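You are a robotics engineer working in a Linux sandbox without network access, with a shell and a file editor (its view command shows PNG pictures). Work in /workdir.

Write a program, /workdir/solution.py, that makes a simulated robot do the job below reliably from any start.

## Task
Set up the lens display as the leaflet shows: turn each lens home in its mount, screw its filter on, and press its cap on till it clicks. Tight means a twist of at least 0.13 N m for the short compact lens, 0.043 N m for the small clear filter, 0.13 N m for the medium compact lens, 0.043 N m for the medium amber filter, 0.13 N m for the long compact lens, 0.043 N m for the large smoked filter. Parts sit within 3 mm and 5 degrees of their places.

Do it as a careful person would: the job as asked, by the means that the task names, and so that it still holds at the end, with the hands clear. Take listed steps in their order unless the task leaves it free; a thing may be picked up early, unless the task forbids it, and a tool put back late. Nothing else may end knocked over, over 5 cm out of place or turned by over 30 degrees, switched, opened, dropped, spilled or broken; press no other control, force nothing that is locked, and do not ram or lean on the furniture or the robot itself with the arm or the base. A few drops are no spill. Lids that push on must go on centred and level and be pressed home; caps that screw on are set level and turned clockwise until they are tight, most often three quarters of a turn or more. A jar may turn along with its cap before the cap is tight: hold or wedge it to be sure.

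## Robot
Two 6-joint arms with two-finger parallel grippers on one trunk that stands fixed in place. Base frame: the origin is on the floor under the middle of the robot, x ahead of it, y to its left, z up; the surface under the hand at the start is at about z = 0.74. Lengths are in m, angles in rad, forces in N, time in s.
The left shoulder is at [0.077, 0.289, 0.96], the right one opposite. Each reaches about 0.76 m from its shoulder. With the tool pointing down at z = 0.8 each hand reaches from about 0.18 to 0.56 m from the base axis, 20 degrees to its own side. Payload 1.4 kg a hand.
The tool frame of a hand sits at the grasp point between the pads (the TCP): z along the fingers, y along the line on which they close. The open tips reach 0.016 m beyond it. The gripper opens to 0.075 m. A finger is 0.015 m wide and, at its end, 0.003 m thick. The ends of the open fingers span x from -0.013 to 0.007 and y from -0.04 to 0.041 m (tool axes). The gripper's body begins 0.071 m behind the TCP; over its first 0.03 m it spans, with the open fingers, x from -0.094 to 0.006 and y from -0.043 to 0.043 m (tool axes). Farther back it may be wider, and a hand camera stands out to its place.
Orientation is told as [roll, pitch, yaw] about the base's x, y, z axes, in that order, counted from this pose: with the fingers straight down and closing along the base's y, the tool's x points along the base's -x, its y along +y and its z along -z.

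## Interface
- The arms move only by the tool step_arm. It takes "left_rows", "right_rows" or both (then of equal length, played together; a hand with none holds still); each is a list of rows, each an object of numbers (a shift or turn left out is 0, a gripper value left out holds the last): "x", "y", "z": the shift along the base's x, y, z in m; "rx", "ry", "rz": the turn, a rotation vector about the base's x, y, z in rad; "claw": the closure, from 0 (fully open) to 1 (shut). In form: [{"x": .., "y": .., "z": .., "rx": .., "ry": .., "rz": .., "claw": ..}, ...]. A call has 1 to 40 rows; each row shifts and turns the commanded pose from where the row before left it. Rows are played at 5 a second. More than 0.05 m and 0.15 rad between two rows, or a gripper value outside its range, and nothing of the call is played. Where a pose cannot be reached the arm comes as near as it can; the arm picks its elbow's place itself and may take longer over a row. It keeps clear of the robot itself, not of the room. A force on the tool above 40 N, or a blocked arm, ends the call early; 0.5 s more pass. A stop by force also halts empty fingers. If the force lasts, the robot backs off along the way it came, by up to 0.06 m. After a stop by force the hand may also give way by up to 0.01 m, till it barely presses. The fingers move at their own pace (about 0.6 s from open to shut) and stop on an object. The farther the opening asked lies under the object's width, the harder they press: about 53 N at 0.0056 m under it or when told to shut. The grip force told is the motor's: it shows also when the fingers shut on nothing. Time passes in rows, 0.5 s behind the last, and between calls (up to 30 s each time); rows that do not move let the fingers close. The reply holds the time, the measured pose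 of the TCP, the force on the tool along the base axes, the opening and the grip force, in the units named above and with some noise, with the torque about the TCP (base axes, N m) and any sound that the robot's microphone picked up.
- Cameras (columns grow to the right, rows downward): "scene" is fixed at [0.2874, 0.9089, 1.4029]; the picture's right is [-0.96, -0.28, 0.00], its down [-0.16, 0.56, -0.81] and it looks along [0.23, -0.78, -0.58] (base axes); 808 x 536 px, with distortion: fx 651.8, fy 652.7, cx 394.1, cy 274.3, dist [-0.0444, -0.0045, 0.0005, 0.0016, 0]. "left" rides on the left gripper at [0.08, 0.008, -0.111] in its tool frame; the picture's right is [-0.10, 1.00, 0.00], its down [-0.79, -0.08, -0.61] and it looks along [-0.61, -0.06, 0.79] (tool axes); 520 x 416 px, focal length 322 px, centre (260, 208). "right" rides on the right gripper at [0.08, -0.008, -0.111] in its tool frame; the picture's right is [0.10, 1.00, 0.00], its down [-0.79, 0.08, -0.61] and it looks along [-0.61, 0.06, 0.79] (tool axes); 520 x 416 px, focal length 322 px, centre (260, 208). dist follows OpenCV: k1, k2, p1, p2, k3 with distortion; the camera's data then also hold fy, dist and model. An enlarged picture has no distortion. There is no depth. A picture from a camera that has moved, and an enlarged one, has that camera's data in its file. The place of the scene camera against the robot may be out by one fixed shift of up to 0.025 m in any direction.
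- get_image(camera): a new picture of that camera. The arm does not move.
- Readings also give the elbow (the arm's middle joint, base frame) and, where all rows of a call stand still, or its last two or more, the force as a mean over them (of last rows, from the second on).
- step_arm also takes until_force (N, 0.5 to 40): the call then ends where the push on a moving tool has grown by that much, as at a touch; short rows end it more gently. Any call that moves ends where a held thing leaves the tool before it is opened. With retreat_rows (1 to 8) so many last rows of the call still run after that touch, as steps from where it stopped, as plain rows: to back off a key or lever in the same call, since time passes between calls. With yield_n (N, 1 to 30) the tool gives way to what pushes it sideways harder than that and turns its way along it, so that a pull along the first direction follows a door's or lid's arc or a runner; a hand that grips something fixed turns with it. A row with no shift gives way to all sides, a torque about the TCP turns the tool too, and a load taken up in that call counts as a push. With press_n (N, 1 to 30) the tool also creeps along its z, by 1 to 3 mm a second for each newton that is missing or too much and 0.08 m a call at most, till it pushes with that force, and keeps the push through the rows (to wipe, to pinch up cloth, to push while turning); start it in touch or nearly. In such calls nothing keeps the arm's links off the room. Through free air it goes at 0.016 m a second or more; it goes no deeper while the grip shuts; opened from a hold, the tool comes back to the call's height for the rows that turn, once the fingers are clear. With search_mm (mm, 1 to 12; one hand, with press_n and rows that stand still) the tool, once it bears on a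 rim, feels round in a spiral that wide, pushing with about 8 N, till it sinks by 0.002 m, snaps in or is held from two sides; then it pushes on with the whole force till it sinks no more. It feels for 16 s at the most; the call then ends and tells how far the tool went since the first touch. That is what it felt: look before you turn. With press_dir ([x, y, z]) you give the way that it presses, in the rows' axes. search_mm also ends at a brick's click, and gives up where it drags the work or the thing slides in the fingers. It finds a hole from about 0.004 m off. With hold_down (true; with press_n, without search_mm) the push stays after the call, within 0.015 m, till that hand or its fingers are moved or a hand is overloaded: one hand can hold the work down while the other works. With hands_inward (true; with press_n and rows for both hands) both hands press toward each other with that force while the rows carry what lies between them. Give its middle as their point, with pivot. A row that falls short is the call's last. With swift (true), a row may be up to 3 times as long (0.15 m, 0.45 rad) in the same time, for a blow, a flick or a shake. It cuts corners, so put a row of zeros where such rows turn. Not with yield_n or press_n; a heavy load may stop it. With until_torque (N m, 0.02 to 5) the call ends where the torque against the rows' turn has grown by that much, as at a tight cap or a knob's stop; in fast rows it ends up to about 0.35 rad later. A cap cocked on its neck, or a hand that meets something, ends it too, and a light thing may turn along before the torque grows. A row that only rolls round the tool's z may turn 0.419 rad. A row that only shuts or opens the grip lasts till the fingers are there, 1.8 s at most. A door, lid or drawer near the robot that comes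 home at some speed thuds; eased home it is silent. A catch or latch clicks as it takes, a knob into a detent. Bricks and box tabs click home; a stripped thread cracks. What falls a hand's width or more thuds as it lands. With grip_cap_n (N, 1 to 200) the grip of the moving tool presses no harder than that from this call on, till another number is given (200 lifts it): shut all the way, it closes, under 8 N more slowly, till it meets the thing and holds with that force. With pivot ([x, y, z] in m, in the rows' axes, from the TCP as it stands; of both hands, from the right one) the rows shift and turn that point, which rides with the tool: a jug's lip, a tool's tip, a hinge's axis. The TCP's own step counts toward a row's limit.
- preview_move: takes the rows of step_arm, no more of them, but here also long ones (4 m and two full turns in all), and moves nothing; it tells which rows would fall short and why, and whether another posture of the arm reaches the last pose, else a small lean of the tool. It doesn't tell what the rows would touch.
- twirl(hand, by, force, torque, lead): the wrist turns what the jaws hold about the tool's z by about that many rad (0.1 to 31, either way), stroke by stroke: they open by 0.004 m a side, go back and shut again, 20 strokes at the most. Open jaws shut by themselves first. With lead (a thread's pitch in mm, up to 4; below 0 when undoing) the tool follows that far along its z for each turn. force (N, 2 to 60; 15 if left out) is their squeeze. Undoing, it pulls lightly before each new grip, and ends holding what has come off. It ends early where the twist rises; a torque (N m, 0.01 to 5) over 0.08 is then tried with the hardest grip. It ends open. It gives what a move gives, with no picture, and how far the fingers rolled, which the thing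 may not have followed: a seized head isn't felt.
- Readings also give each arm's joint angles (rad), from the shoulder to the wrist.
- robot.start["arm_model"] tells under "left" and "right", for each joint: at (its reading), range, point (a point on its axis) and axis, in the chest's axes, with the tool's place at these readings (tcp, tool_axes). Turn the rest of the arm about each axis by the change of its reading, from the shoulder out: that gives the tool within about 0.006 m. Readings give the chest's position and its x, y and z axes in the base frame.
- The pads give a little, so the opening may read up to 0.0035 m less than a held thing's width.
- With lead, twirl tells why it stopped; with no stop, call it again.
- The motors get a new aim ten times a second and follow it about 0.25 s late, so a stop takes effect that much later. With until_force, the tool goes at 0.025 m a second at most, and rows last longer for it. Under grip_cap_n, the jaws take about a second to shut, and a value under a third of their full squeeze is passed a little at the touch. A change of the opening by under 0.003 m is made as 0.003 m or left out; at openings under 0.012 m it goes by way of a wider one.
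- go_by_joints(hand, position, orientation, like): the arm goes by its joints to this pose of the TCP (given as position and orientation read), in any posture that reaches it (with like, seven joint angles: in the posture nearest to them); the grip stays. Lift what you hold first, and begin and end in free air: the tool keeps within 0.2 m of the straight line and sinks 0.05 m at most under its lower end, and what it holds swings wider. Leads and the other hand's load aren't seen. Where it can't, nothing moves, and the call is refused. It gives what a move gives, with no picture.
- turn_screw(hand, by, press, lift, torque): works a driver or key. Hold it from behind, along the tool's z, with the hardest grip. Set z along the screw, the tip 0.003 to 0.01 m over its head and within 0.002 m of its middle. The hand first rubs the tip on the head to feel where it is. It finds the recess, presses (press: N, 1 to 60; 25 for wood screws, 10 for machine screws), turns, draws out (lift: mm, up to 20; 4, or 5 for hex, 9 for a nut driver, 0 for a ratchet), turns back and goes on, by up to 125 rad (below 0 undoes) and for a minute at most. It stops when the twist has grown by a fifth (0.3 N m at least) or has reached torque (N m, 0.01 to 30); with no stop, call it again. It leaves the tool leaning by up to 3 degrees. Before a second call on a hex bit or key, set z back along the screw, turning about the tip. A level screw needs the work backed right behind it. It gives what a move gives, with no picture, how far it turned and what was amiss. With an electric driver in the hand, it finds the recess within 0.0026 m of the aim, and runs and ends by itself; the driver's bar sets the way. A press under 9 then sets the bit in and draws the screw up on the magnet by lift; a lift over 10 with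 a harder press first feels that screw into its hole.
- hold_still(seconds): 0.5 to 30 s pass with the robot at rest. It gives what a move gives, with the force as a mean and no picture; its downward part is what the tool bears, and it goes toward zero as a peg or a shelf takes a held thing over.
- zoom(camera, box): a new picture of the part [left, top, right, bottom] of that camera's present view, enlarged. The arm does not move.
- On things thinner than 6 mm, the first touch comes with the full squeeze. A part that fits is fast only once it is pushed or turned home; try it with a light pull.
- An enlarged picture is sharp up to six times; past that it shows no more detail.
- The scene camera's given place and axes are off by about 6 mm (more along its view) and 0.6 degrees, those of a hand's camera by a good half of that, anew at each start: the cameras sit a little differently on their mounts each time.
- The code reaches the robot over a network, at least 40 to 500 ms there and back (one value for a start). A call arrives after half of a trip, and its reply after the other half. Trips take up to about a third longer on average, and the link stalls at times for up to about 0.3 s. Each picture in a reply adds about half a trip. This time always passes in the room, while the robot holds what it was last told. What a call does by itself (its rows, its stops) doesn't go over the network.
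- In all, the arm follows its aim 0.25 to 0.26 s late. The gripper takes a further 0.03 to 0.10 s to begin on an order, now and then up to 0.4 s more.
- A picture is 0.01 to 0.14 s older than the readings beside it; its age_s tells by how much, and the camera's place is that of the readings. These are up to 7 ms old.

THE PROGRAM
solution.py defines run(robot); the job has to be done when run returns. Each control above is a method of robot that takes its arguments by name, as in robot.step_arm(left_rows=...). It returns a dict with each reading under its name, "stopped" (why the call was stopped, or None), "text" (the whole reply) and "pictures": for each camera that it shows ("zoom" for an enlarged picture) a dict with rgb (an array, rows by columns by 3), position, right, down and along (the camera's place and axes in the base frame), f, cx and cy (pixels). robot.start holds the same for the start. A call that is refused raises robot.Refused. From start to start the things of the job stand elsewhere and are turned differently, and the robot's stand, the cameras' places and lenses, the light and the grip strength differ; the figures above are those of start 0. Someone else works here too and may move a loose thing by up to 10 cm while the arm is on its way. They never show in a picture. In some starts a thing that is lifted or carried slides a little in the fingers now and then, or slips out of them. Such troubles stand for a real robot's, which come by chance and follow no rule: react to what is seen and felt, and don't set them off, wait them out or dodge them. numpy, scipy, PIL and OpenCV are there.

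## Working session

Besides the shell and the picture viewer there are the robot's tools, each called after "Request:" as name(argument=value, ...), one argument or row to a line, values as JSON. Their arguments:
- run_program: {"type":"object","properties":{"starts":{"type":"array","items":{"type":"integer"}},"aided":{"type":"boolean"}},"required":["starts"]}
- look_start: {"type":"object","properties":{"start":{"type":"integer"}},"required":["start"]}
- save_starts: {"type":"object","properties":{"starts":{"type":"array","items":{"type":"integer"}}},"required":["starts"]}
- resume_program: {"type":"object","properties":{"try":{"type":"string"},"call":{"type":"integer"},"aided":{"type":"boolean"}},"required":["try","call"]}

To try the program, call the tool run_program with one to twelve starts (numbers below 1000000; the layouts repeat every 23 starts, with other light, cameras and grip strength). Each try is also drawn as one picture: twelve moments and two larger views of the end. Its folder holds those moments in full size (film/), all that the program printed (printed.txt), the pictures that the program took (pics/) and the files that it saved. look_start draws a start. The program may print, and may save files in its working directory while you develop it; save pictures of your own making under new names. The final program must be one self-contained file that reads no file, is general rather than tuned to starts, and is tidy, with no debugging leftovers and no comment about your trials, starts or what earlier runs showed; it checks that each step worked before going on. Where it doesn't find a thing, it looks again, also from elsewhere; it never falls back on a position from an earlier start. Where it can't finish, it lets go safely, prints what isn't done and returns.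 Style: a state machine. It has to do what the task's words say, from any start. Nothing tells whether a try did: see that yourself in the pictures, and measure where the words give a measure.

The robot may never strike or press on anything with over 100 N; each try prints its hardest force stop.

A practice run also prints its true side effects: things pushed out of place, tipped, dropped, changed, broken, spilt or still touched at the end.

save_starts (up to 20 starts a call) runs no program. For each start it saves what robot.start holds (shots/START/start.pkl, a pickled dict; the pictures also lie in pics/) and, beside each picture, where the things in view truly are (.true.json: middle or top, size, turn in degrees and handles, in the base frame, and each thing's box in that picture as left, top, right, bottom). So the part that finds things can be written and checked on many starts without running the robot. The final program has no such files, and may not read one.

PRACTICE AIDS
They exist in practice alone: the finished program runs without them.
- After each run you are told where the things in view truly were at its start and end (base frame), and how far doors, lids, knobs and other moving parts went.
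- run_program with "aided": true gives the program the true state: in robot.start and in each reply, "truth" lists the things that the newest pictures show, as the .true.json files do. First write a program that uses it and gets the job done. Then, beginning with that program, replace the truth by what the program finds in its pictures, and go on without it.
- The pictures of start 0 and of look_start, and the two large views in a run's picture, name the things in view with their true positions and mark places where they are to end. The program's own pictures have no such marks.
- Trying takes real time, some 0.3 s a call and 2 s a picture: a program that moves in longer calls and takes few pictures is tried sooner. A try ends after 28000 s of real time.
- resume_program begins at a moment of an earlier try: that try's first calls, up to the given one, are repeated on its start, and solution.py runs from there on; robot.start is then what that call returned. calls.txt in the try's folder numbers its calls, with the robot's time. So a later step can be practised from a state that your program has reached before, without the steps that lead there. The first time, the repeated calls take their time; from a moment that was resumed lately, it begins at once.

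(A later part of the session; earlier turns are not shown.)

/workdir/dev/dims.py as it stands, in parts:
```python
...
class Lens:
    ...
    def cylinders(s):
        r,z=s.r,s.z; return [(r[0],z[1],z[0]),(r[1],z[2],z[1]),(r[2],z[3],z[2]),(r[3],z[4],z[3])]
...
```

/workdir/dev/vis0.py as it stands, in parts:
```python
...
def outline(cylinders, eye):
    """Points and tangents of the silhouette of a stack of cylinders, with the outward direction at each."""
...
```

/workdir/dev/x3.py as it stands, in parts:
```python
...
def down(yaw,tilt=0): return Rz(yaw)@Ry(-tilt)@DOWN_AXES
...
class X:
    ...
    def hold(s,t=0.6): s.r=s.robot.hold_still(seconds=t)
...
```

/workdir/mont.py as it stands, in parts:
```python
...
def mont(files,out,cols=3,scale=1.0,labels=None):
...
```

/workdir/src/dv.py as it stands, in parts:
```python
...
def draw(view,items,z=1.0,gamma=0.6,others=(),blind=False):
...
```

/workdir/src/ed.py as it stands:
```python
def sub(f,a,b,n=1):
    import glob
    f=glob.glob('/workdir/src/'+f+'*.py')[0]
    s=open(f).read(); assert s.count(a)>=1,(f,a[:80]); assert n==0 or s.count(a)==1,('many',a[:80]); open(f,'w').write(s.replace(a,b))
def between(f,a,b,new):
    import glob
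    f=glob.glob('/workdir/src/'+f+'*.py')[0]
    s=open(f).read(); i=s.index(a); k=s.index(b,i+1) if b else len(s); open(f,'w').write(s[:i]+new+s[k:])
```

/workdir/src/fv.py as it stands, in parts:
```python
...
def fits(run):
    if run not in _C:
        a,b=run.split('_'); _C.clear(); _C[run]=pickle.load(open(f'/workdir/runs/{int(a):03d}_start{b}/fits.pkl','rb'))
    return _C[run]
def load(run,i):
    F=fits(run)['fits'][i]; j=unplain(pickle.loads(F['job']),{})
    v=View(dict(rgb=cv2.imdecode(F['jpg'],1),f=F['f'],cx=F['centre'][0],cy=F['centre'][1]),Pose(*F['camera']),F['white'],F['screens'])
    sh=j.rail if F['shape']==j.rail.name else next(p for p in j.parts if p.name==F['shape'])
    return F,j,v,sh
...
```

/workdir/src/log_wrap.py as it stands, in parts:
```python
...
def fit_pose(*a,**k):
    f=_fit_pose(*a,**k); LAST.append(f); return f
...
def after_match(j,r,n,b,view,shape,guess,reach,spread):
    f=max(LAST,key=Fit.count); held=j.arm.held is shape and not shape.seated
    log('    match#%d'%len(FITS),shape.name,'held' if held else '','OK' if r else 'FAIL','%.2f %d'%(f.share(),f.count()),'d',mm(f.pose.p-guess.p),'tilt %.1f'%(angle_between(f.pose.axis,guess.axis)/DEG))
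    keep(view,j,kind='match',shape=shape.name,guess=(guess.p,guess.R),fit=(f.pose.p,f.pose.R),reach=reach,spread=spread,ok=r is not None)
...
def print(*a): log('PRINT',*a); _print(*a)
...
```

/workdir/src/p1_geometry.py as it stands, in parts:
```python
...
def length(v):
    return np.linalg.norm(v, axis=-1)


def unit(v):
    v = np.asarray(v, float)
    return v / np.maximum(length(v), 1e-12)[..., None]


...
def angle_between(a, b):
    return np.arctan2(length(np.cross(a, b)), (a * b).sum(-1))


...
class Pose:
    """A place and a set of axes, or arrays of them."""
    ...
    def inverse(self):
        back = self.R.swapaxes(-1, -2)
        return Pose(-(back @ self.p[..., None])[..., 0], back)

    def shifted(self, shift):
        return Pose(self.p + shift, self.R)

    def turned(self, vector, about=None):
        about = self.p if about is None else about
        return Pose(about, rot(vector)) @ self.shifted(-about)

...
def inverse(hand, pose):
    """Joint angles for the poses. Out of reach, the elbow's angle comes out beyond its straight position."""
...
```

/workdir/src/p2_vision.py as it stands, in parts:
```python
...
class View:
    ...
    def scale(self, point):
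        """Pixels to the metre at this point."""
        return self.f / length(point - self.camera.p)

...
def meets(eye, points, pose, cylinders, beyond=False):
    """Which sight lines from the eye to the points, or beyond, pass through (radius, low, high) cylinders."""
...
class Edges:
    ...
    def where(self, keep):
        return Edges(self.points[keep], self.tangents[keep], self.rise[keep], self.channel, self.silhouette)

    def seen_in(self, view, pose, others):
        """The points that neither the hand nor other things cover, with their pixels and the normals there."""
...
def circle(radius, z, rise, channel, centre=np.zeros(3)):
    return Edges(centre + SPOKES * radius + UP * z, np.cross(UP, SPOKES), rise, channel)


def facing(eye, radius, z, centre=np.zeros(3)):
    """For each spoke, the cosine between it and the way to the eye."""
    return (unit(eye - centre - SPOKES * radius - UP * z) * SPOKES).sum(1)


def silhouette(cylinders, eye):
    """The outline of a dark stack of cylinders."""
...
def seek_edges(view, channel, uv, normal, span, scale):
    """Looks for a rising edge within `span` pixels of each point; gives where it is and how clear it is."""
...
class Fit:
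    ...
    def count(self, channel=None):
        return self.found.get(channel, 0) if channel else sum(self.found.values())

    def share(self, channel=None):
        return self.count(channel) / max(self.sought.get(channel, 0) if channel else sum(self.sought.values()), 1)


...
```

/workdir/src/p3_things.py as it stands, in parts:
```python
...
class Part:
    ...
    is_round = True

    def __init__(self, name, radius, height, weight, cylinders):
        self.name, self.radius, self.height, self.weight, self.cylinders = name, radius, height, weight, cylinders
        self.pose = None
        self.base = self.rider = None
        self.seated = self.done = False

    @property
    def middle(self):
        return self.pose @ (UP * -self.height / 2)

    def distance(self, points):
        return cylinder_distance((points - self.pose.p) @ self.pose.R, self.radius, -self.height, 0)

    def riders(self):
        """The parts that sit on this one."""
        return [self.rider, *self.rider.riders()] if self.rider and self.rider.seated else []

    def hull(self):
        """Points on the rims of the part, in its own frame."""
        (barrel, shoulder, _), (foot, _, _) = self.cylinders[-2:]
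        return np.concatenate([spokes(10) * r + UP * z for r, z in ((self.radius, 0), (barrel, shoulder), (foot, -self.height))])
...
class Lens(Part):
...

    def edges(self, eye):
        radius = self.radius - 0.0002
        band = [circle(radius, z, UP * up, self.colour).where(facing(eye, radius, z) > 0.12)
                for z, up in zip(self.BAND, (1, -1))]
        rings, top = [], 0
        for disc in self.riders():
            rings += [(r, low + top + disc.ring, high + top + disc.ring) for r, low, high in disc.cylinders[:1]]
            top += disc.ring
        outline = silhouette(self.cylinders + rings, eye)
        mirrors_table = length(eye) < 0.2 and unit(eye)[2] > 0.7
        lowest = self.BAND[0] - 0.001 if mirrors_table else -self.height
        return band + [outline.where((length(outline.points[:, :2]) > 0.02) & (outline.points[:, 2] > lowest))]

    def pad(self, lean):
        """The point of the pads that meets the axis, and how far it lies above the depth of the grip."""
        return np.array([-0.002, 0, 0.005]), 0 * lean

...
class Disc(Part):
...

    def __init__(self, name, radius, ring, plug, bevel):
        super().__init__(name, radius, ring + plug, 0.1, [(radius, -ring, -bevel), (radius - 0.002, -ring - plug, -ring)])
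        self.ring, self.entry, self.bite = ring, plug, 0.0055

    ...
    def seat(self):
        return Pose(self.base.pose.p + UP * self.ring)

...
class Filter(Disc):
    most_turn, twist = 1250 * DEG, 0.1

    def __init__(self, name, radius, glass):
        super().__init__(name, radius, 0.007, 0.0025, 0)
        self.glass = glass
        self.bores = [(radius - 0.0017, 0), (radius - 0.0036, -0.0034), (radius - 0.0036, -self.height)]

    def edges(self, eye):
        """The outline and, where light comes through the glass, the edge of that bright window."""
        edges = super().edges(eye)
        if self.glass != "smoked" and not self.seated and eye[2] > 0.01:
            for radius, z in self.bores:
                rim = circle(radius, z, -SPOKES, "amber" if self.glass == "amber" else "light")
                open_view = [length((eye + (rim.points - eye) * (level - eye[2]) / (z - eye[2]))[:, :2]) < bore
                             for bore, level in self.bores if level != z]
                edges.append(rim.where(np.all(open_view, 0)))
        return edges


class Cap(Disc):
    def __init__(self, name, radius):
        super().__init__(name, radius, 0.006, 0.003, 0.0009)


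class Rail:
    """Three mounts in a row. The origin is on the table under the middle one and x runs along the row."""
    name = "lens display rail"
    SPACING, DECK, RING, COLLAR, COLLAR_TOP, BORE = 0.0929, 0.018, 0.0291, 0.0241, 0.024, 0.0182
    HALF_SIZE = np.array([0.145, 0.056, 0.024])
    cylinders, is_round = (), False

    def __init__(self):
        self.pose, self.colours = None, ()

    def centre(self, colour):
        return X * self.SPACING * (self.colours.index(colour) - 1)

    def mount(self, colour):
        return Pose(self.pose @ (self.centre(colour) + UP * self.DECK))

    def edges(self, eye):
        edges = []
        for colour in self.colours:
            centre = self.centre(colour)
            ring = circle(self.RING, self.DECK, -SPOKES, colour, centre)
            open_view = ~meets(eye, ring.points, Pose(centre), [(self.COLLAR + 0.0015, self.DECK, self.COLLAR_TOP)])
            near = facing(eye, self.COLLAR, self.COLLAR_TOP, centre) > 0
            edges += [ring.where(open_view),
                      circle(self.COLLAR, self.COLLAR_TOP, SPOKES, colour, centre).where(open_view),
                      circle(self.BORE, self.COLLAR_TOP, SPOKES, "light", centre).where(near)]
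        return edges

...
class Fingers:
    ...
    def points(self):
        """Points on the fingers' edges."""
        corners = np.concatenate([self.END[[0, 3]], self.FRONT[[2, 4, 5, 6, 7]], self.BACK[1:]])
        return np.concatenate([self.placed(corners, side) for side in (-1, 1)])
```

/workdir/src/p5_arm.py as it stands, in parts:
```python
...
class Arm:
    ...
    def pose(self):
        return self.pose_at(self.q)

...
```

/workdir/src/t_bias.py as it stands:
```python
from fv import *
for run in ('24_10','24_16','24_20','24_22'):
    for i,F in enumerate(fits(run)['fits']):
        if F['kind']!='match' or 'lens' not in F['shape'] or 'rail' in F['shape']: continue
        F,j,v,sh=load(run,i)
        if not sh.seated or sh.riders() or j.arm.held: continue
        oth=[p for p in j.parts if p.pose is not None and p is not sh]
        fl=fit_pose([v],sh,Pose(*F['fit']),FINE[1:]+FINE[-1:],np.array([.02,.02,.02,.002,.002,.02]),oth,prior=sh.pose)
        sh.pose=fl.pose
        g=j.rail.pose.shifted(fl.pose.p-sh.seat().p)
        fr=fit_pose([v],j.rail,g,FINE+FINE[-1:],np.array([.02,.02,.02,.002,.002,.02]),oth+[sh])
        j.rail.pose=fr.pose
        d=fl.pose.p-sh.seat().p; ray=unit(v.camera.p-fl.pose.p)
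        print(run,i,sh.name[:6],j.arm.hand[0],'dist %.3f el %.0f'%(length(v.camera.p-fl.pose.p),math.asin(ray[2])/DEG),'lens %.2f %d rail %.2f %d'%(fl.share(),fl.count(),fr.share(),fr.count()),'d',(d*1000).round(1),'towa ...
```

View /workdir/v/b.png

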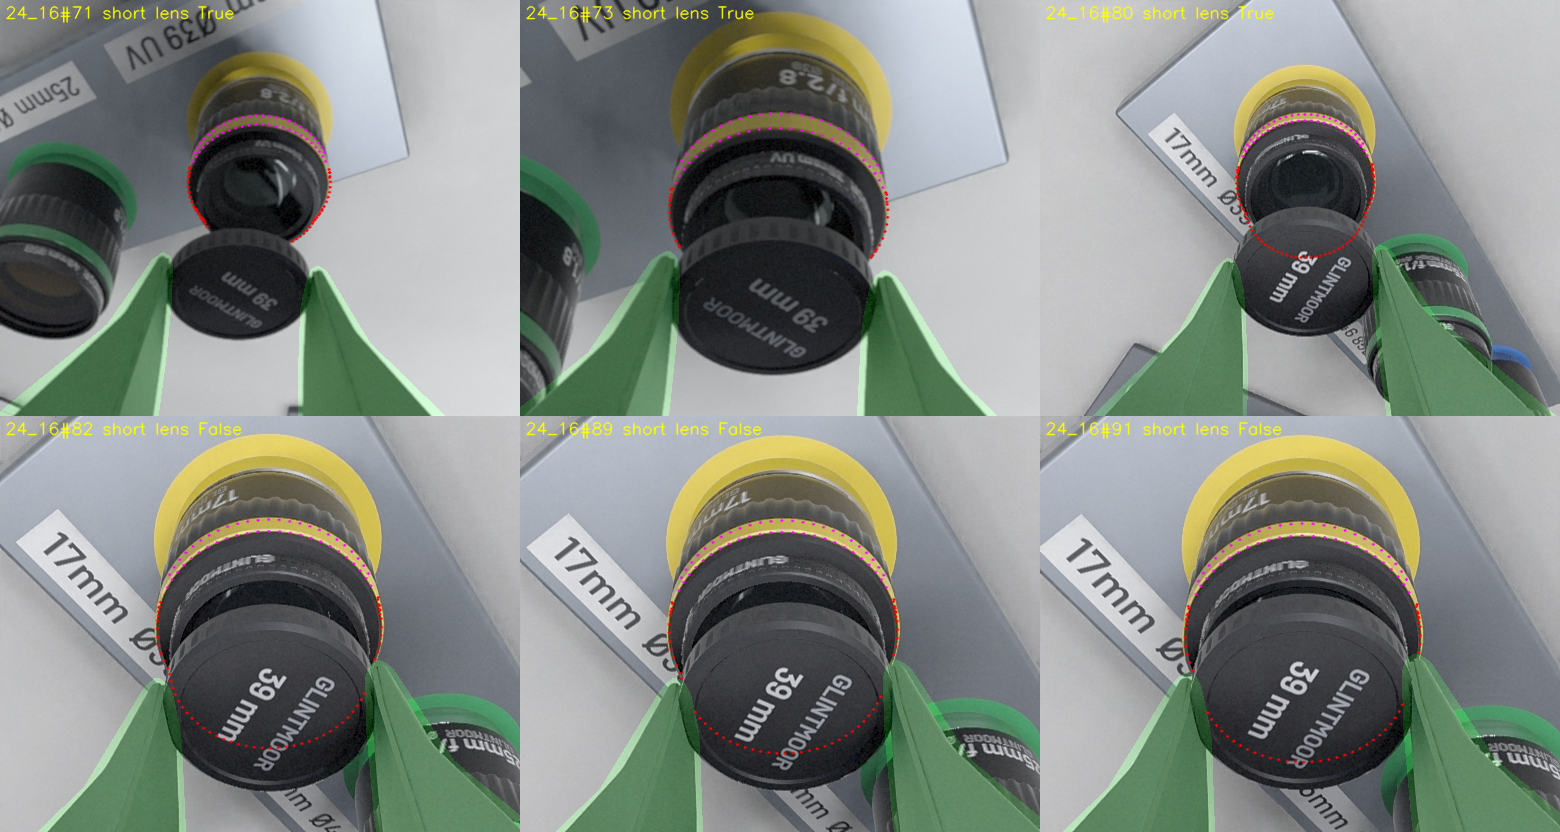

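View /workdir/v/a.png

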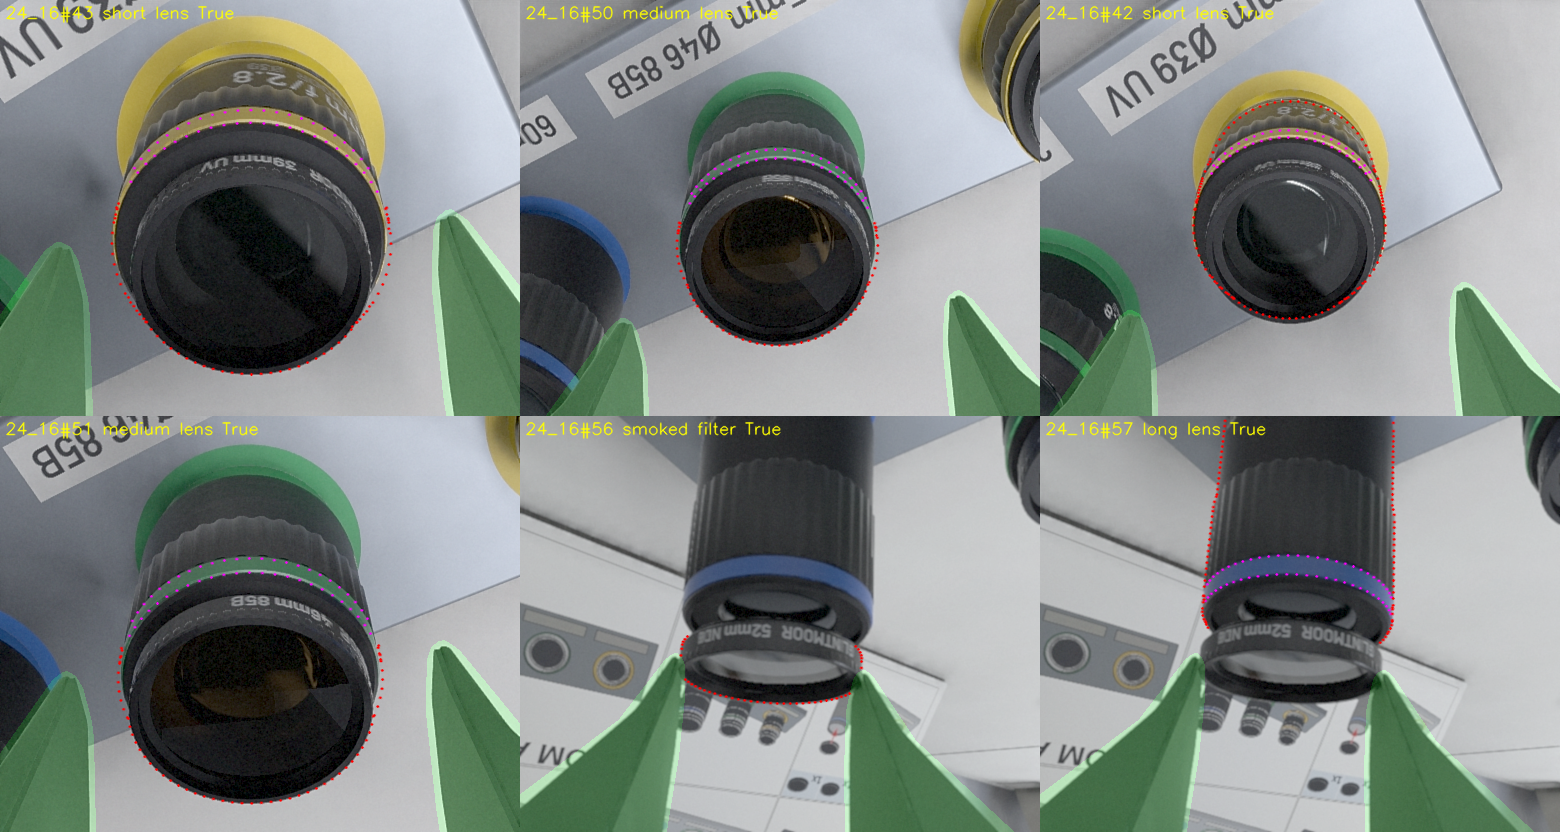

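```bash
cd /workdir/src; python - <<'E'
from ed import *
between('p3','    SPACING, DECK','    cylinders, is_round = (), False','''    SPACING, DECK, FLOOR, TOP = 0.0929, 0.0162, 0.018, 0.0237
    RING, COLLAR, BORE = 0.0292, 0.0242, 0.0188
    HALF_SIZE = np.array([0.145, 0.056, 0.024])
''')
sub('p3','self.centre(colour) + UP * self.DECK))','self.centre(colour) + UP * self.FLOOR))')
sub('p3','self.COLLAR_TOP','self.TOP',0)
sub('p3','''        return band + [outline.where((length(outline.points[:, :2]) > 0.02) & (outline.points[:, 2] > lowest))]
''','''        edges = band + [outline.where((length(outline.points[:, :2]) > 0.02) & (outline.points[:, 2] > lowest))]
        if self.seated:
            deck = Rail.DECK - Rail.FLOOR - self.height
            ring = circle(Rail.RING, deck, -SPOKES, self.colour)
            edges.append(ring.where(~meets(eye, ring.points, Pose(), [(self.radius + 0.001, deck + 0.001, top)])))
        return edges
''')
E
python t_bias.py | awk '{print $1,$2,$3,$8,$10,$11,$13,$14,$16,$17,$18,$19,$NF}' | head -30
cat > t_dim2.py <<'E'
from fv import *
# lens fitted on band+ring (+sides); then the z of the rider's top rim
for run in ('24_10','24_16','24_20','24_22'):
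    for i,F in enumerate(fits(run)['fits']):
        if F['kind']!='match' or 'lens' not in F['shape'] or 'rail' in F['shape']: continue
        F,j,v,sh=load(run,i)
        if not sh.seated or j.arm.held: continue
        R=sh.riders(); oth=[p for p in j.parts if p.pose is not None and p is not sh and p not in R]
        class S:
            is_round=True
            def edges(s,eye): 
                E=sh.edges(eye); return E[:2]+[E[3]]+[E[2].where(E[2].points[:,2]<-0.001)]
        fl=fit_pose([v],S(),sh.pose.shifted(Pose(*F['fit']).p-sh.pose.p),(0.005,)+FINE+FINE[-1:],np.array([.02,.02,.02,.015,.015,.02]),oth,prior=sh.pose)
        out=''
        if R:
            d=R[-1]; eye=fl.pose.inverse()@v.camera.p; sc=v.scale(fl.pose.p); best=[]
            for z in np.arange(0.005,0.018,0.0002):
                e=circle(d.radius,z,SPOKES,'light').where(facing(eye,d.radius,z)<-0.15)
                pts,uv,nrm=e.seen_in(v,fl.pose,oth)
                if len(pts)<5: continue
                uv2,w=seek_edges(v,'light',uv,nrm,0.001*sc,sc); best.append(((w*np.exp(-(length(uv2-uv)/sc/0.0003)**2)).sum(),z,len(pts)))
            out='%s top %.1f (%.0f/%d) done %s'%(d.name,max(best)[1]*1000,max(best)[0],max(best)[2],d.done) if best else ''
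        print(run,i,sh.name[:6],'el %.0f'%(math.asin(unit(v.camera.p-fl.pose.p)[2])/DEG),'%.2f %d'%(fl.share(),fl.count()),'vs old',((fl.pose.p-F['fit'][0])*1000).round(1),'vs prior',((fl.pose.p-sh.pose.p)*1000).round(1),'tilt %.1f'%(angle_between(fl.pose.axis,UP)/DEG),out)
E
python t_dim2.py
```

```text
24_10 7 short 19 0.90 184 0.97 73 [-0.7 -0.1 0.9] toward 0.9
24_10 8 short 11 0.92 189 0.81 57 [-1.1 -0.3 1. ] 1.3
24_10 16 medium 48 0.86 128 0.84 114 [-0.4 -0.3 0.9] toward 1.0
24_10 17 medium 41 0.84 178 1.00 63 [-0.4 -0.4 1. ] 1.1
24_10 50 long el lens 0.83 rail 0.95 d [-0. 0.3 0.7] 0.4
24_10 51 long el lens 0.83 rail 1.00 d [-0.1 0.1 1. 0.8
24_16 7 short 59 0.79 122 1.00 77 [-0.2 -0. 0.8] toward 0.8
24_16 8 short 53 0.83 126 1.00 40 [-0.1 0. 0.6] toward 0.6
24_16 16 medium 53 0.85 126 0.98 119 [-0.6 -0.1 1.2] toward 1.2
24_16 17 medium 46 0.88 129 0.98 56 [-0.4 -0.1 0.8] toward 0.8
24_16 34 long el lens 0.86 rail 1.00 d [-0.4 0.2 1.1] 0.8
24_16 35 long el lens 0.82 rail 1.00 d [0. 0.3 0.6] 0.0
24_20 7 short 55 0.81 124 0.84 108 [-0.4 -0.5 -0.1] toward -0.1
24_20 8 short 46 0.84 128 0.84 76 [-0.6 -0.1 -0.6] toward -0.7
24_20 42 medium 52 0.82 122 0.90 103 [-0.1 -0.2 0.9] toward 0.9
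24_20 43 medium 46 0.82 120 0.97 72 [-0.1 -0.2 1. ] 0.9
24_20 56 long el lens 0.80 rail 0.94 d [ 0.2 -0.3 0.7
24_20 57 long el lens 0.75 rail 1.00 d [ 0.3 -0.2 0.5
24_22 10 short 53 0.88 137 0.76 64 [-0.6 -0.3 1.1] toward 1.1
24_22 11 short 46 0.87 131 1.00 42 [-0.7 -0.4 1.1] toward 1.3
24_22 19 medium 57 0.78 106 0.92 109 [-1.1 0. 0.6] toward 0.8
24_22 20 medium 49 0.79 103 0.90 46 [-0.6 -0.1 0.5] toward 0.6
24_22 62 long el lens 0.91 rail 0.97 d [-0.6 0.6 -0.2] -0.2
24_22 63 long el lens 0.92 rail 0.98 d [-0.6 0.4 0. 0.1
24_10 7 short  el 19 0.90 148 vs old [-0.3 -0.1 -0.2] vs prior [0.5 0.4 0.9] tilt 0.8 
24_10 8 short  el 11 0.92 152 vs old [-0.2 -0.1 -0.2] vs prior [0.6 2.3 0. ] tilt 0.5 
24_10 16 medium el 48 0.82 95 vs old [-0.4 -0.2  0.2] vs prior [0.7 1.7 3. ] tilt 0.4 
24_10 17 medium el 41 0.85 150 vs old [0.1 0.1 0.5] vs prior [-0.1 -0.3  0.5] tilt 0.2 
24_10 50 long l el 58 0.76 61 vs old [0.  0.  0.1] vs prior [1.9 1.  1.2] tilt 0.2 
24_10 51 long l el 51 0.70 53 vs old [0.  0.  0.1] vs prior [-0.  -0.2  0.4] tilt 0.2 
24_10 132 medium el 55 0.79 85 vs old [ 0.7  0.7 -3.9] vs prior [-0.2 -0.8 -0.2] tilt 0.4 amber filter top 9.8 (32/36) done False
24_10 133 medium el 50 0.73 80 vs old [ 1.2  1.5 -3.7] vs prior [ 1.   0.8 -3.3] tilt 0.4 amber filter top 9.2 (32/36) done False
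24_10 134 medium el 51 0.77 87 vs old [ 1.5  1.3 -4.4] vs prior [ 0.2 -0.8 -3.8] tilt 0.5 amber filter top 9.6 (33/36) done False
24_10 135 medium el 45 0.85 94 vs old [ 1.5  1.6 -3.7] vs prior [ 2.   3.6 -4.3] tilt 0.4 amber filter top 9.2 (34/36) done False
24_16 7 short  el 59 0.84 104 vs old [-0.4 -0.4  0.9] vs prior [2.1 5.6 0.5] tilt 1.1 
24_16 8 short  el 53 0.95 115 vs old [-0.3 -0.2  0.5] vs prior [-0.3 -0.8  1. ] tilt 1.0 
24_16 16 medium el 53 0.82 97 vs old [ 0.   0.2 -0. ] vs prior [0.5 3.8 0.8] tilt 0.7 
24_16 17 medium el 46 0.96 110 vs old [ 0.1  0.4 -0.3] vs prior [-0.4 -0.1  0.4] tilt 0.7 
24_16 34 long l el 23 0.85 153 vs old [-0.7 -0.2  0.6] vs prior [-1.   2.2  0.9] tilt 0.6 
24_16 35 long l el 13 0.88 161 vs old [-0.6 -0.1  0.4] vs prior [0.6 2.6 0. ] tilt 0.5 
24_16 42 short  el 65 0.75 130 vs old [-0.2 -0.2  0.4] vs prior [ 1.3  0.7 -1.3] tilt 1.1 clear filter top 9.6 (24/34) done False
24_16 43 short  el 58 0.83 100 vs old [ 1.3  1.1 -4.4] vs prior [0.4 0.3 0.4] tilt 0.8 clear filter top 9.6 (25/35) done False
24_16 50 medium el 59 0.79 89 vs old [ 1.3  1.6 -5.1] vs prior [ 0.6  2.8 -0.7] tilt 0.6 amber filter top 9.8 (31/35) done False
24_16 51 medium el 52 0.87 95 vs old [ 1.5  2.  -4.8] vs prior [ 3.   3.6 -4.8] tilt 0.5 amber filter top 9.6 (33/35) done False
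24_16 60 long l el 31 0.78 135 vs old [ 2.6  0.4 -2.7] vs prior [0.1 2.7 0.4] tilt 0.5 smoked filter top 9.0 (32/35) done False
24_16 61 long l el 26 0.86 149 vs old [ 1.   0.2 -0.9] vs prior [ 3.7  3.2 -2.5] tilt 0.4 smoked filter top 8.8 (27/37) done False
24_20 7 short  el 55 1.00 126 vs old [-0.1 -0.  -0.1] vs prior [ 1.6 -0.5 -2.9] tilt 1.2 
24_20 8 short  el 46 0.97 116 vs old [-0.  -0.1  0. ] vs prior [-1.2  0.1 -0.1] tilt 1.1 
24_20 42 medium el 52 0.78 90 vs old [-0.   0.1  0.2] vs prior [-0.4  3.3  0.4] tilt 0.8 
24_20 43 medium el 45 0.77 86 vs old [-0.1 -0.2  0.4] vs prior [-1.1 -0.9  0.2] tilt 0.8 
24_20 56 long l el 58 0.75 60 vs old [0.  0.  0.1] vs prior [-0.1  2.   1.6] tilt 0.4 
24_20 57 long l el 50 0.69 48 vs old [-0.  -0.   0.2] vs prior [-0.5  0.1  0. ] tilt 0.5 
24_20 64 short  el 53 0.98 121 vs old [-0.2  0.2 -0.5] vs prior [0.3 1.8 1.7] tilt 1.2 clear filter top 9.2 (23/34) done False
24_20 65 short  el 47 0.97 118 vs old [-0.4  0.4 -0.7] vs prior [-1.8  0.2 -1.5] tilt 1.4 clear filter top 9.4 (23/35) done False
24_20 72 medium el 61 0.79 85 vs old [-0.  -0.1 -0.3] vs prior [-2.   2.1 -0.6] tilt 0.7 amber filter top 9.8 (27/35) done False
24_20 73 medium el 54 0.77 84 vs old [ 0.8  1.3 -3.8] vs prior [ 0.4  1.9 -0. ] tilt 0.8 amber filter top 9.8 (30/37) done False
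24_20 80 long l el 65 0.76 52 vs old [ 0.1  0.6 -2.3] vs prior [-4.1  1.1 -2.5] tilt 0.1 smoked filter top 8.6 (27/35) done False
24_20 81 long l el 58 0.66 43 vs old [ 0.3  1.1 -3. ] vs prior [ 0.1  2.4 -2.8] tilt 0.2 smoked filter top 9.0 (32/37) done False
24_22 10 short  el 53 0.97 121 vs old [-0.   0.1 -0.2] vs prior [-0.4  0.9  1.3] tilt 0.8 
24_22 11 short  el 46 0.99 119 vs old [-0.   0.3 -0.4] vs prior [-0.7 -0.7 -0.2] tilt 1.0 
24_22 19 medium el 57 0.92 108 vs old [ 0.1  0.4 -0.5] vs prior [0.6 1.4 1.1] tilt 0.8 
24_22 20 medium el 49 0.93 102 vs old [ 0.   0.2 -0.4] vs prior [-1.1 -0.3 -0.1] tilt 1.0 
24_22 62 long l el 57 0.76 61 vs old [0.  0.1 0.1] vs prior [-0.1  0.3  1.6] tilt 0.7 
24_22 63 long l el 48 0.94 60 vs old [-0.1 -0.1  0.2] vs prior [-1.9 -1.7  0.4] tilt 0.7 
24_22 76 short  el 57 0.94 117 vs old [ 0.1  0.3 -0.7] vs prior [0.6 4.  0.1] tilt 0.8 clear filter top 10.0 (31/34) done False
24_22 77 short  el 51 0.95 116 vs old [ 0.8  1.2 -2.4] vs prior [ 0.5  2.1 -0.6] tilt 0.8 clear filter top 9.8 (31/36) done False
24_22 87 medium el 63 0.83 90 vs old [ 0.   0.1 -0.2] vs prior [-0.3 -0.4 -0.6] tilt 0.8 amber filter top 9.6 (26/35) done False
24_22 88 medium el 56 0.90 99 vs old [ 0.6  1.8 -4.3] vs prior [-0.7 -0.5 -0.4] tilt 0.9 amber filter top 9.6 (24/36) done False
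24_22 95 long l el 63 0.74 50 vs old [ 0.7  0.9 -3.7] vs prior [-0.1 -0.6 -1. ] tilt 0.1 smoked filter top 9.2 (31/36) done False
24_22 96 long l el 57 0.87 59 vs old [ 0.8  1.4 -3.8] vs prior [-0.4  0.4 -3.7] tilt 0.2 smoked filter top 9.2 (27/37) done False
```

```bash
cd /workdir/src; python - <<'E'
from ed import *
sub('p3','0.0929, 0.0162, 0.018, 0.0237','0.0929, 0.0156, 0.018, 0.0232')
between('p3','''        rings, top = [], 0''','''    def pad(self, lean):
        """The point''','''        cylinders, top = list(self.cylinders), 0
        for disc in self.riders():
            top += disc.rise + disc.slack
            cylinders += [(r, low + top, high + top) for r, low, high in disc.cylinders[:1]]
        outline = silhouette(cylinders, eye)
        mirrors_table = not self.lifted and length(eye) < 0.2 and unit(eye)[2] > 0.7
        lowest = self.BAND[0] - 0.001 if mirrors_table else -self.height
        edges = band + [outline.where((length(outline.points[:, :2]) > 0.02) & (outline.points[:, 2] > lowest))]
        if self.seated:
            deck = Rail.DECK - Rail.FLOOR - self.height
            ring = circle(Rail.RING, deck, -SPOKES, self.colour)
            solid = [(r + 0.0004, low, high) for r, low, high in cylinders + [(Rail.COLLAR, deck, deck + 0.008)]]
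            edges.append(ring.where(~meets(eye, ring.points, Pose(), solid)))
        return edges

''')
sub('p3','self.seated = self.done = False','self.lifted = self.seated = self.done = False')
sub('p3','''    def __init__(self, name, radius, ring, plug, bevel):
''','''    def __init__(self, name, radius, ring, plug, bevel):
''')
sub('p3','''        return Pose(self.base.pose.p + UP * self.ring)''','''        """Where the disc belongs: `rise` above the front of its base."""
        return Pose(self.base.pose.p + UP * self.rise)''')
sub('p3','''    most_turn, twist = 1250 * DEG, 0.1
''','''    rise, most_turn, twist = 0.0081, 1250 * DEG, 0.1
''')
sub('p3','''    def edges(self, eye):
        """The outline and, where''','''    @property
    def slack(self):
        """How far it stands proud before it is screwed down."""
        return 0 if self.done else 0.0013

    def edges(self, eye):
        """The outline and, where''')
sub('p3','''class Cap(Disc):
''','''class Cap(Disc):
    rise, slack = 0.0064, 0

''')
E
cat > t_held.py <<'E'
from fv import *
class Bore:
    def __init__(s,pose): s.pose=pose; s.cylinders=[(Rail.BORE+0.0005,0.005,0.0055)]
for run in ('24_10','24_16','24_20','24_22'):
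    FF=fits(run)['fits']; last=None
    for i,F in enumerate(FF):
        if F['kind']!='match' or 'rail' not in F['shape']: continue
        F,j,v,rail=load(run,i); a=j.arm; p=j.part
        if not a.held: continue
        for q in j.parts: q.lifted=False
        p.lifted=True
        oldfoot=a.pose@a.hold@(UP*-p.height); rail0=rail.pose; rail.pose=Pose(*F['fit']); oldm=rail.mount(p.colour).p; rail.pose=rail0
        axes=np.kron(np.eye(2),a.pose.R); spread=axes@np.diag(np.square([0.002,0.0005,0.002,0.01,0.04,0.01]))@axes.T
        g=Pose(*FF[i-1]['guess']); oth=[q for q in j.parts if q.pose is not None and q is not p]
        f=fit_pose([v],p,g,FINE,spread,oth+[Bore(Pose(oldm))],g); p.pose=f.pose
        give=0.008
        fr=fit_pose([v],rail,Pose(*F['fit']),FINE,np.array([give]*3+[.01,.01,.02]),oth+[p]); rail.pose=fr.pose
        foot=f.pose@(UP*-p.height); m=rail.mount(p.colour).p
        out=unit((m-v.camera.p)*[1,1,0]); side=np.cross(UP,out); B=np.array([out,side,UP])
        print(run,i,p.name[:6],'%.2f %d | %.2f %d'%(f.share(),f.count(),fr.share(),fr.count()),'old',(B@(oldfoot-oldm)*1000).round(1),'foot chg',(B@(foot-oldfoot)*1000).round(1),'mount chg',(B@(m-oldm)*1000).round(1),'net',(B@(foot-m-oldfoot+oldm)*1000).round(1))
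E
python t_held.py
```

```text
24_10 4 short  0.79 75 | 0.89 106 old [ 0.4  3.  35.1] foot chg [ 0. -0.  0.] mount chg [ 0.8 -0.2  0.6] net [-0.8  0.2 -0.6]
24_10 6 short  0.77 69 | 0.95 109 old [-1.1  0.1 14.8] foot chg [-1.5 -0.3 -0.5] mount chg [ 0.5 -0.1  0.9] net [-2.  -0.2 -1.4]
24_10 13 medium 0.85 93 | 0.75 90 old [-5.2  4.3 33.7] foot chg [0. 0. 0.] mount chg [ 0.6 -0.2  0.8] net [-0.6  0.2 -0.8]
24_10 15 medium 0.92 92 | 0.91 105 old [-0.5  1.8 16. ] foot chg [-0.1 -0.1  0. ] mount chg [ 0.4 -0.1  1. ] net [-0.5  0.  -0.9]
24_10 25 long l 0.64 67 | 0.90 81 old [-1.2  2.1 39.8] foot chg [ 0.4  0.2 -0.7] mount chg [ 0.4 -0.   0.8] net [-0.   0.2 -1.5]
24_10 27 long l 0.54 61 | 1.00 31 old [-1.9  0.8 16.1] foot chg [ 1.5  0.2 -0.7] mount chg [ 0.4 -0.   1.3] net [ 1.2  0.2 -2.1]
24_10 29 long l 0.53 61 | 1.00 31 old [-1.6 -0.1 13.7] foot chg [ 2.2  0.5 -0.8] mount chg [ 0.3 -0.   1.7] net [ 1.9  0.5 -2.5]
24_10 31 long l 0.51 58 | 1.00 43 old [ 0.5  0.5 12.7] foot chg [ 1.2  0.3 -0.4] mount chg [ 0.3 -0.   1.5] net [ 0.9  0.3 -1.9]
24_10 36 long l 0.69 74 | 0.93 79 old [-0.8  1.5 37.1] foot chg [ 0.1  0.1 -0.4] mount chg [ 0.4 -0.   0.7] net [-0.3  0.1 -1.1]
24_10 38 long l 0.51 59 | 1.00 30 old [-2.5  0.7 18.3] foot chg [ 1.5  0.1 -0.7] mount chg [ 0.4 -0.   1.2] net [ 1.1  0.1 -1.9]
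24_10 40 long l 0.54 62 | 1.00 32 old [-1.1  0.4 14.2] foot chg [ 1.4  0.4 -0.5] mount chg [ 0.3 -0.   1.7] net [ 1.1  0.4 -2.2]
24_10 42 long l 0.57 63 | 0.98 53 old [ 0.2  0.5 15.2] foot chg [ 2.9  1.  -1.4] mount chg [0.3 0.  1.4] net [ 2.5  1.  -2.8]
24_10 47 long l 0.65 70 | 0.94 89 old [-0.2  2.1 38.3] foot chg [ 0.3  0.1 -0.5] mount chg [ 0.3 -0.   1.5] net [ 0.   0.2 -2. ]
24_10 49 long l 0.50 59 | 1.00 31 old [-2.6  1.3 17.6] foot chg [ 2.   0.3 -1. ] mount chg [ 0.3 -0.   1.5] net [ 1.7  0.3 -2.4]
24_16 4 short  0.77 74 | 0.90 192 old [-0.3  0.4 33.1] foot chg [ 0.7 -0.  -0.4] mount chg [0.5 0.  1.3] net [ 0.1 -0.1 -1.7]
24_16 6 short  0.96 88 | 0.95 158 old [ 0.7 -0.8 19. ] foot chg [ 0.6  0.  -0.3] mount chg [0.3 0.  1.7] net [ 0.3 -0.  -2. ]
24_16 13 medium 0.77 75 | 0.93 99 old [-3.4  6.8 35.9] foot chg [-0.2 -0.1  0.2] mount chg [0.5 0.  1.4] net [-0.6 -0.1 -1.2]
24_16 15 medium 0.85 82 | 0.98 83 old [-1.5 -2.4 17.8] foot chg [ 2.1  0.1 -1.1] mount chg [0.5 0.1 1.4] net [ 1.6  0.  -2.5]
24_16 29 long l 0.88 114 | 0.90 109 old [-3.   5.1 36. ] foot chg [-0.1 -0.   0. ] mount chg [ 0.5 -0.   0.9] net [-0.6  0.  -0.9]
24_16 31 long l 0.87 111 | 0.92 90 old [-0.8  0.2 18.3] foot chg [ 0.  0. -0.] mount chg [ 0.1 -0.1  1.2] net [-0.1  0.1 -1.2]
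24_16 33 long l 0.87 110 | 1.00 98 old [ 0.2 -2.2 16.7] foot chg [-0.1 -0.   0. ] mount chg [-0.  -0.   1.6] net [-0.1  0.  -1.6]
24_20 4 short  0.86 80 | 0.78 76 old [ 4.2  2.5 36.8] foot chg [-0.  0. -0.] mount chg [ 1.5 -0.3  0.1] net [-1.5  0.3 -0.1]
24_20 6 short  0.90 85 | 0.72 78 old [ 2.7 -0.5 17.7] foot chg [-0.  0.  0.] mount chg [ 2.  -0.5 -0. ] net [-2.   0.5  0. ]
24_20 13 medium 0.62 60 | 0.93 154 old [-5.7  0.4 37.8] foot chg [ 1.1  0.2 -0.5] mount chg [0.1 0.  2. ] net [ 1.1  0.1 -2.6]
24_20 15 medium 0.73 70 | 0.98 119 old [ 1.3  1.1 16.2] foot chg [ 1.9  0.2 -0.9] mount chg [0.3 0.  1.7] net [ 1.6  0.2 -2.7]
24_20 17 medium 0.59 57 | 0.99 112 old [ 1.3 -0.3 17.9] foot chg [ 1.3  0.3 -0.7] mount chg [0.4 0.  1.6] net [ 0.9  0.3 -2.3]
24_20 19 medium 0.68 66 | 1.00 106 old [ 2.  -0.4 16.2] foot chg [ 0.4  0.1 -0.2] mount chg [0.3 0.  1.7] net [ 0.   0.  -1.9]
24_20 24 medium 0.64 65 | 0.87 155 old [-2.4 -2.7 38.8] foot chg [ 0.2 -0.1 -0.1] mount chg [-0.1 -0.1  2.3] net [ 0.3  0.  -2.4]
24_20 26 medium 0.73 73 | 0.98 118 old [ 0.4 -0.2 17.5] foot chg [ 1.2  0.3 -0.6] mount chg [0.3 0.  1.7] net [ 0.8  0.3 -2.2]
24_20 28 medium 0.71 70 | 0.98 111 old [ 1.3  0.4 16.7] foot chg [ 1.8  0.3 -0.9] mount chg [0.4 0.  1.5] net [ 1.4  0.3 -2.4]
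24_20 30 medium 0.69 68 | 1.00 106 old [ 0.7  0.8 14.9] foot chg [ 1.5  0.2 -0.8] mount chg [0.3 0.  1.5] net [ 1.1  0.2 -2.3]
24_20 35 medium 0.64 62 | 0.93 154 old [-3.6  0.2 38.7] foot chg [ 1.1  0.2 -0.6] mount chg [0.1 0.  2. ] net [ 1.   0.1 -2.6]
24_20 37 medium 0.63 71 | 1.00 54 old [-2.7 -0.1 11.9] foot chg [ 0.3  0.  -0.2] mount chg [0.3 0.  2. ] net [-0.  -0.  -2.2]
24_20 39 medium 0.66 65 | 1.00 106 old [ 2.   0.4 15.6] foot chg [ 1.   0.1 -0.6] mount chg [0.4 0.  1.6] net [ 0.7  0.1 -2.2]
24_20 41 medium 0.68 68 | 1.00 83 old [ 1.2  0.4 13.2] foot chg [ 0.1  0.  -0.1] mount chg [0.3 0.  1.7] net [-0.1 -0.  -1.8]
24_20 51 long l 0.68 82 | 0.95 91 old [-3.3  2.3 38.9] foot chg [ 0.5  0.6 -0.2] mount chg [ 0.2 -0.   2.1] net [ 0.3  0.6 -2.3]
24_20 53 long l 0.62 81 | 1.00 54 old [-0.5  0.8 16.4] foot chg [ 0.3  0.2 -0.1] mount chg [ 0.2 -0.   2.3] net [ 0.2  0.2 -2.4]
24_20 55 long l 0.68 81 | 1.00 85 old [ 3.3 -1.  16.9] foot chg [ 1.4  0.5 -0.5] mount chg [0.2 0.  2. ] net [ 1.2  0.5 -2.5]
24_22 7 short  0.90 87 | 0.97 117 old [ 3.7  1.8 35.3] foot chg [ 0.  0. -0.] mount chg [0.5 0.  1.2] net [-0.5 -0.  -1.2]
24_22 9 short  0.94 80 | 0.97 112 old [-0.6  0.6 16.1] foot chg [ 0.3 -0.  -0.1] mount chg [-0.  -0.   1.5] net [ 0.3 -0.  -1.6]
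24_22 16 medium 0.82 75 | 0.97 121 old [-6.4  1.8 40.5] foot chg [ 0.8  0.1 -0.5] mount chg [ 0.1 -0.1  2.2] net [ 0.8  0.2 -2.7]
24_22 18 medium 0.86 78 | 1.00 67 old [ 0.6  2.1 14.5] foot chg [ 1.5  0.1 -0.9] mount chg [ 0.2 -0.   1.1] net [ 1.3  0.1 -2. ]
24_22 28 long l 0.70 75 | 0.96 105 old [-4.9  0.4 38.6] foot chg [ 3.6  0.2 -1.9] mount chg [ 0.2 -0.   2. ] net [ 3.4  0.3 -3.9]
24_22 30 long l 0.60 75 | 1.00 50 old [-0.2  1.3 15.1] foot chg [-0.4 -0.   0.2] mount chg [0.2 0.  2.1] net [-0.6 -0.  -1.9]
24_22 32 long l 0.61 77 | 1.00 68 old [ 0.6 -0.  15.4] foot chg [ 0.2  0.4 -0.1] mount chg [0.3 0.  1.9] net [-0.   0.4 -2. ]
24_22 34 long l 0.74 86 | 0.99 81 old [ 2.3  0.3 14.6] foot chg [ 2.8  0.3 -1.4] mount chg [0.2 0.  2. ] net [ 2.6  0.3 -3.3]
24_22 39 long l 0.72 78 | 0.94 133 old [-0.2  0.9 36.5] foot chg [ 2.3 -0.5 -0.9] mount chg [ 0.2 -0.   2.2] net [ 2.1 -0.4 -3.1]
24_22 41 long l 0.70 85 | 0.99 72 old [ 1.1  0.7 14.3] foot chg [ 2.  -0.  -0.9] mount chg [0.2 0.  2.1] net [ 1.8 -0.  -3.1]
24_22 43 long l 0.73 93 | 0.99 67 old [ 0.8  0.6 14.6] foot chg [ 0.8  0.5 -0.3] mount chg [0.2 0.  2.1] net [ 0.6  0.5 -2.4]
24_22 45 long l 0.75 95 | 0.98 50 old [-1.8  0.6 14. ] foot chg [ 1.9  0.3 -1. ] mount chg [ 0.2 -0.   2.2] net [ 1.8  0.3 -3.2]
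24_22 50 long l 0.28 32 | 0.64 69 old [-0.3  1.1 34.9] foot chg [-1.3 -0.2 -0.1] mount chg [ 0.1 -0.   2.4] net [-1.4 -0.2 -2.5]
24_22 52 long l 0.27 30 | 0.39 56 old [ 3.4 -2.3 20. ] foot chg [-2.1 -0.4  2.5] mount chg [-2.1 -3.  -5.1] net [-0.   2.7  7.6]
24_22 57 long l 0.65 83 | 0.99 80 old [-4.4  0.9 29.6] foot chg [-0.2  0.3  0.1] mount chg [ 0.2 -0.   2.2] net [-0.3  0.3 -2.1]
24_22 59 long l 0.66 77 | 1.00 83 old [ 1.6  1.7 15.8] foot chg [ 3.6 -0.2 -1.8] mount chg [0.2 0.  2.2] net [ 3.5 -0.2 -4. ]
24_22 61 long l 0.62 79 | 1.00 56 old [-0.5  1.6 13.8] foot chg [ 0.9  0.4 -0.4] mount chg [0.2 0.  2.2] net [ 0.7  0.4 -2.6]
```

```bash
cd /workdir/src; cat > t_held2.py <<'E'
from fv import *
class Bore:
    def __init__(s,pose): s.pose=pose; s.cylinders=[(Rail.BORE+0.0005,0.005,0.0055)]
ims=[];lab=[]
for run,i in (('24_22',28),('24_22',30),('24_22',34),('24_10',27),('24_20',19),('24_22',50)):
        FF=fits(run)['fits']
        F,j,v,rail=load(run,i); a=j.arm; p=j.part
        for q in j.parts: q.lifted=False
        p.lifted=True
        rail.pose=Pose(*F['fit']); oldm=rail.mount(p.colour).p
        axes=np.kron(np.eye(2),a.pose.R); spread=axes@np.diag(np.square([0.002,0.0005,0.002,0.01,0.04,0.01]))@axes.T
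        g=Pose(*FF[i-1]['guess']); oth=[q for q in j.parts if q.pose is not None and q is not p]+[Bore(Pose(oldm))]
        out=unit((oldm-v.camera.p)*[1,1,0]); R=[]
        for t in (-4,-2,0,2,4):
            f=fit_pose([v],p,g.turned(a.pose.R[:,1]*t*DEG),FINE[1:],spread,oth,g); R.append(f)
        print(run,i,[('%d'%f.count(),'%.1f'%((f.pose@(UP*-p.height)-g@(UP*-p.height))@out*1000)) for f in R])
        f=max(R,key=Fit.count)
        im=draw(v,[(p,f.pose)],others=oth,blind=False); ims.append(cv2.resize(im,(650,520))); lab.append(f'{run} {i}')
mont(ims,'../v/a.png',3,1.0,lab)
E
python t_held2.py
```

```text
24_22 28 [('78', '2.1'), ('87', '1.9'), ('75', '1.8'), ('60', '-2.0'), ('59', '-3.7')]
24_22 30 [('94', '3.7'), ('89', '3.4'), ('76', '-0.7'), ('76', '-0.9'), ('64', '-4.2')]
24_22 34 [('93', '4.0'), ('84', '3.8'), ('82', '1.2'), ('66', '-1.0'), ('66', '-3.1')]
24_10 27 [('59', '1.1'), ('58', '0.8'), ('55', '0.1'), ('58', '-1.3'), ('62', '-4.1')]
24_20 19 [('57', '2.0'), ('65', '1.0'), ('66', '0.5'), ('65', '0.5'), ('69', '0.5')]
24_22 50 [('19', '4.4'), ('16', '0.2'), ('30', '-1.4'), ('35', '-1.3'), ('32', '-5.9')]
```

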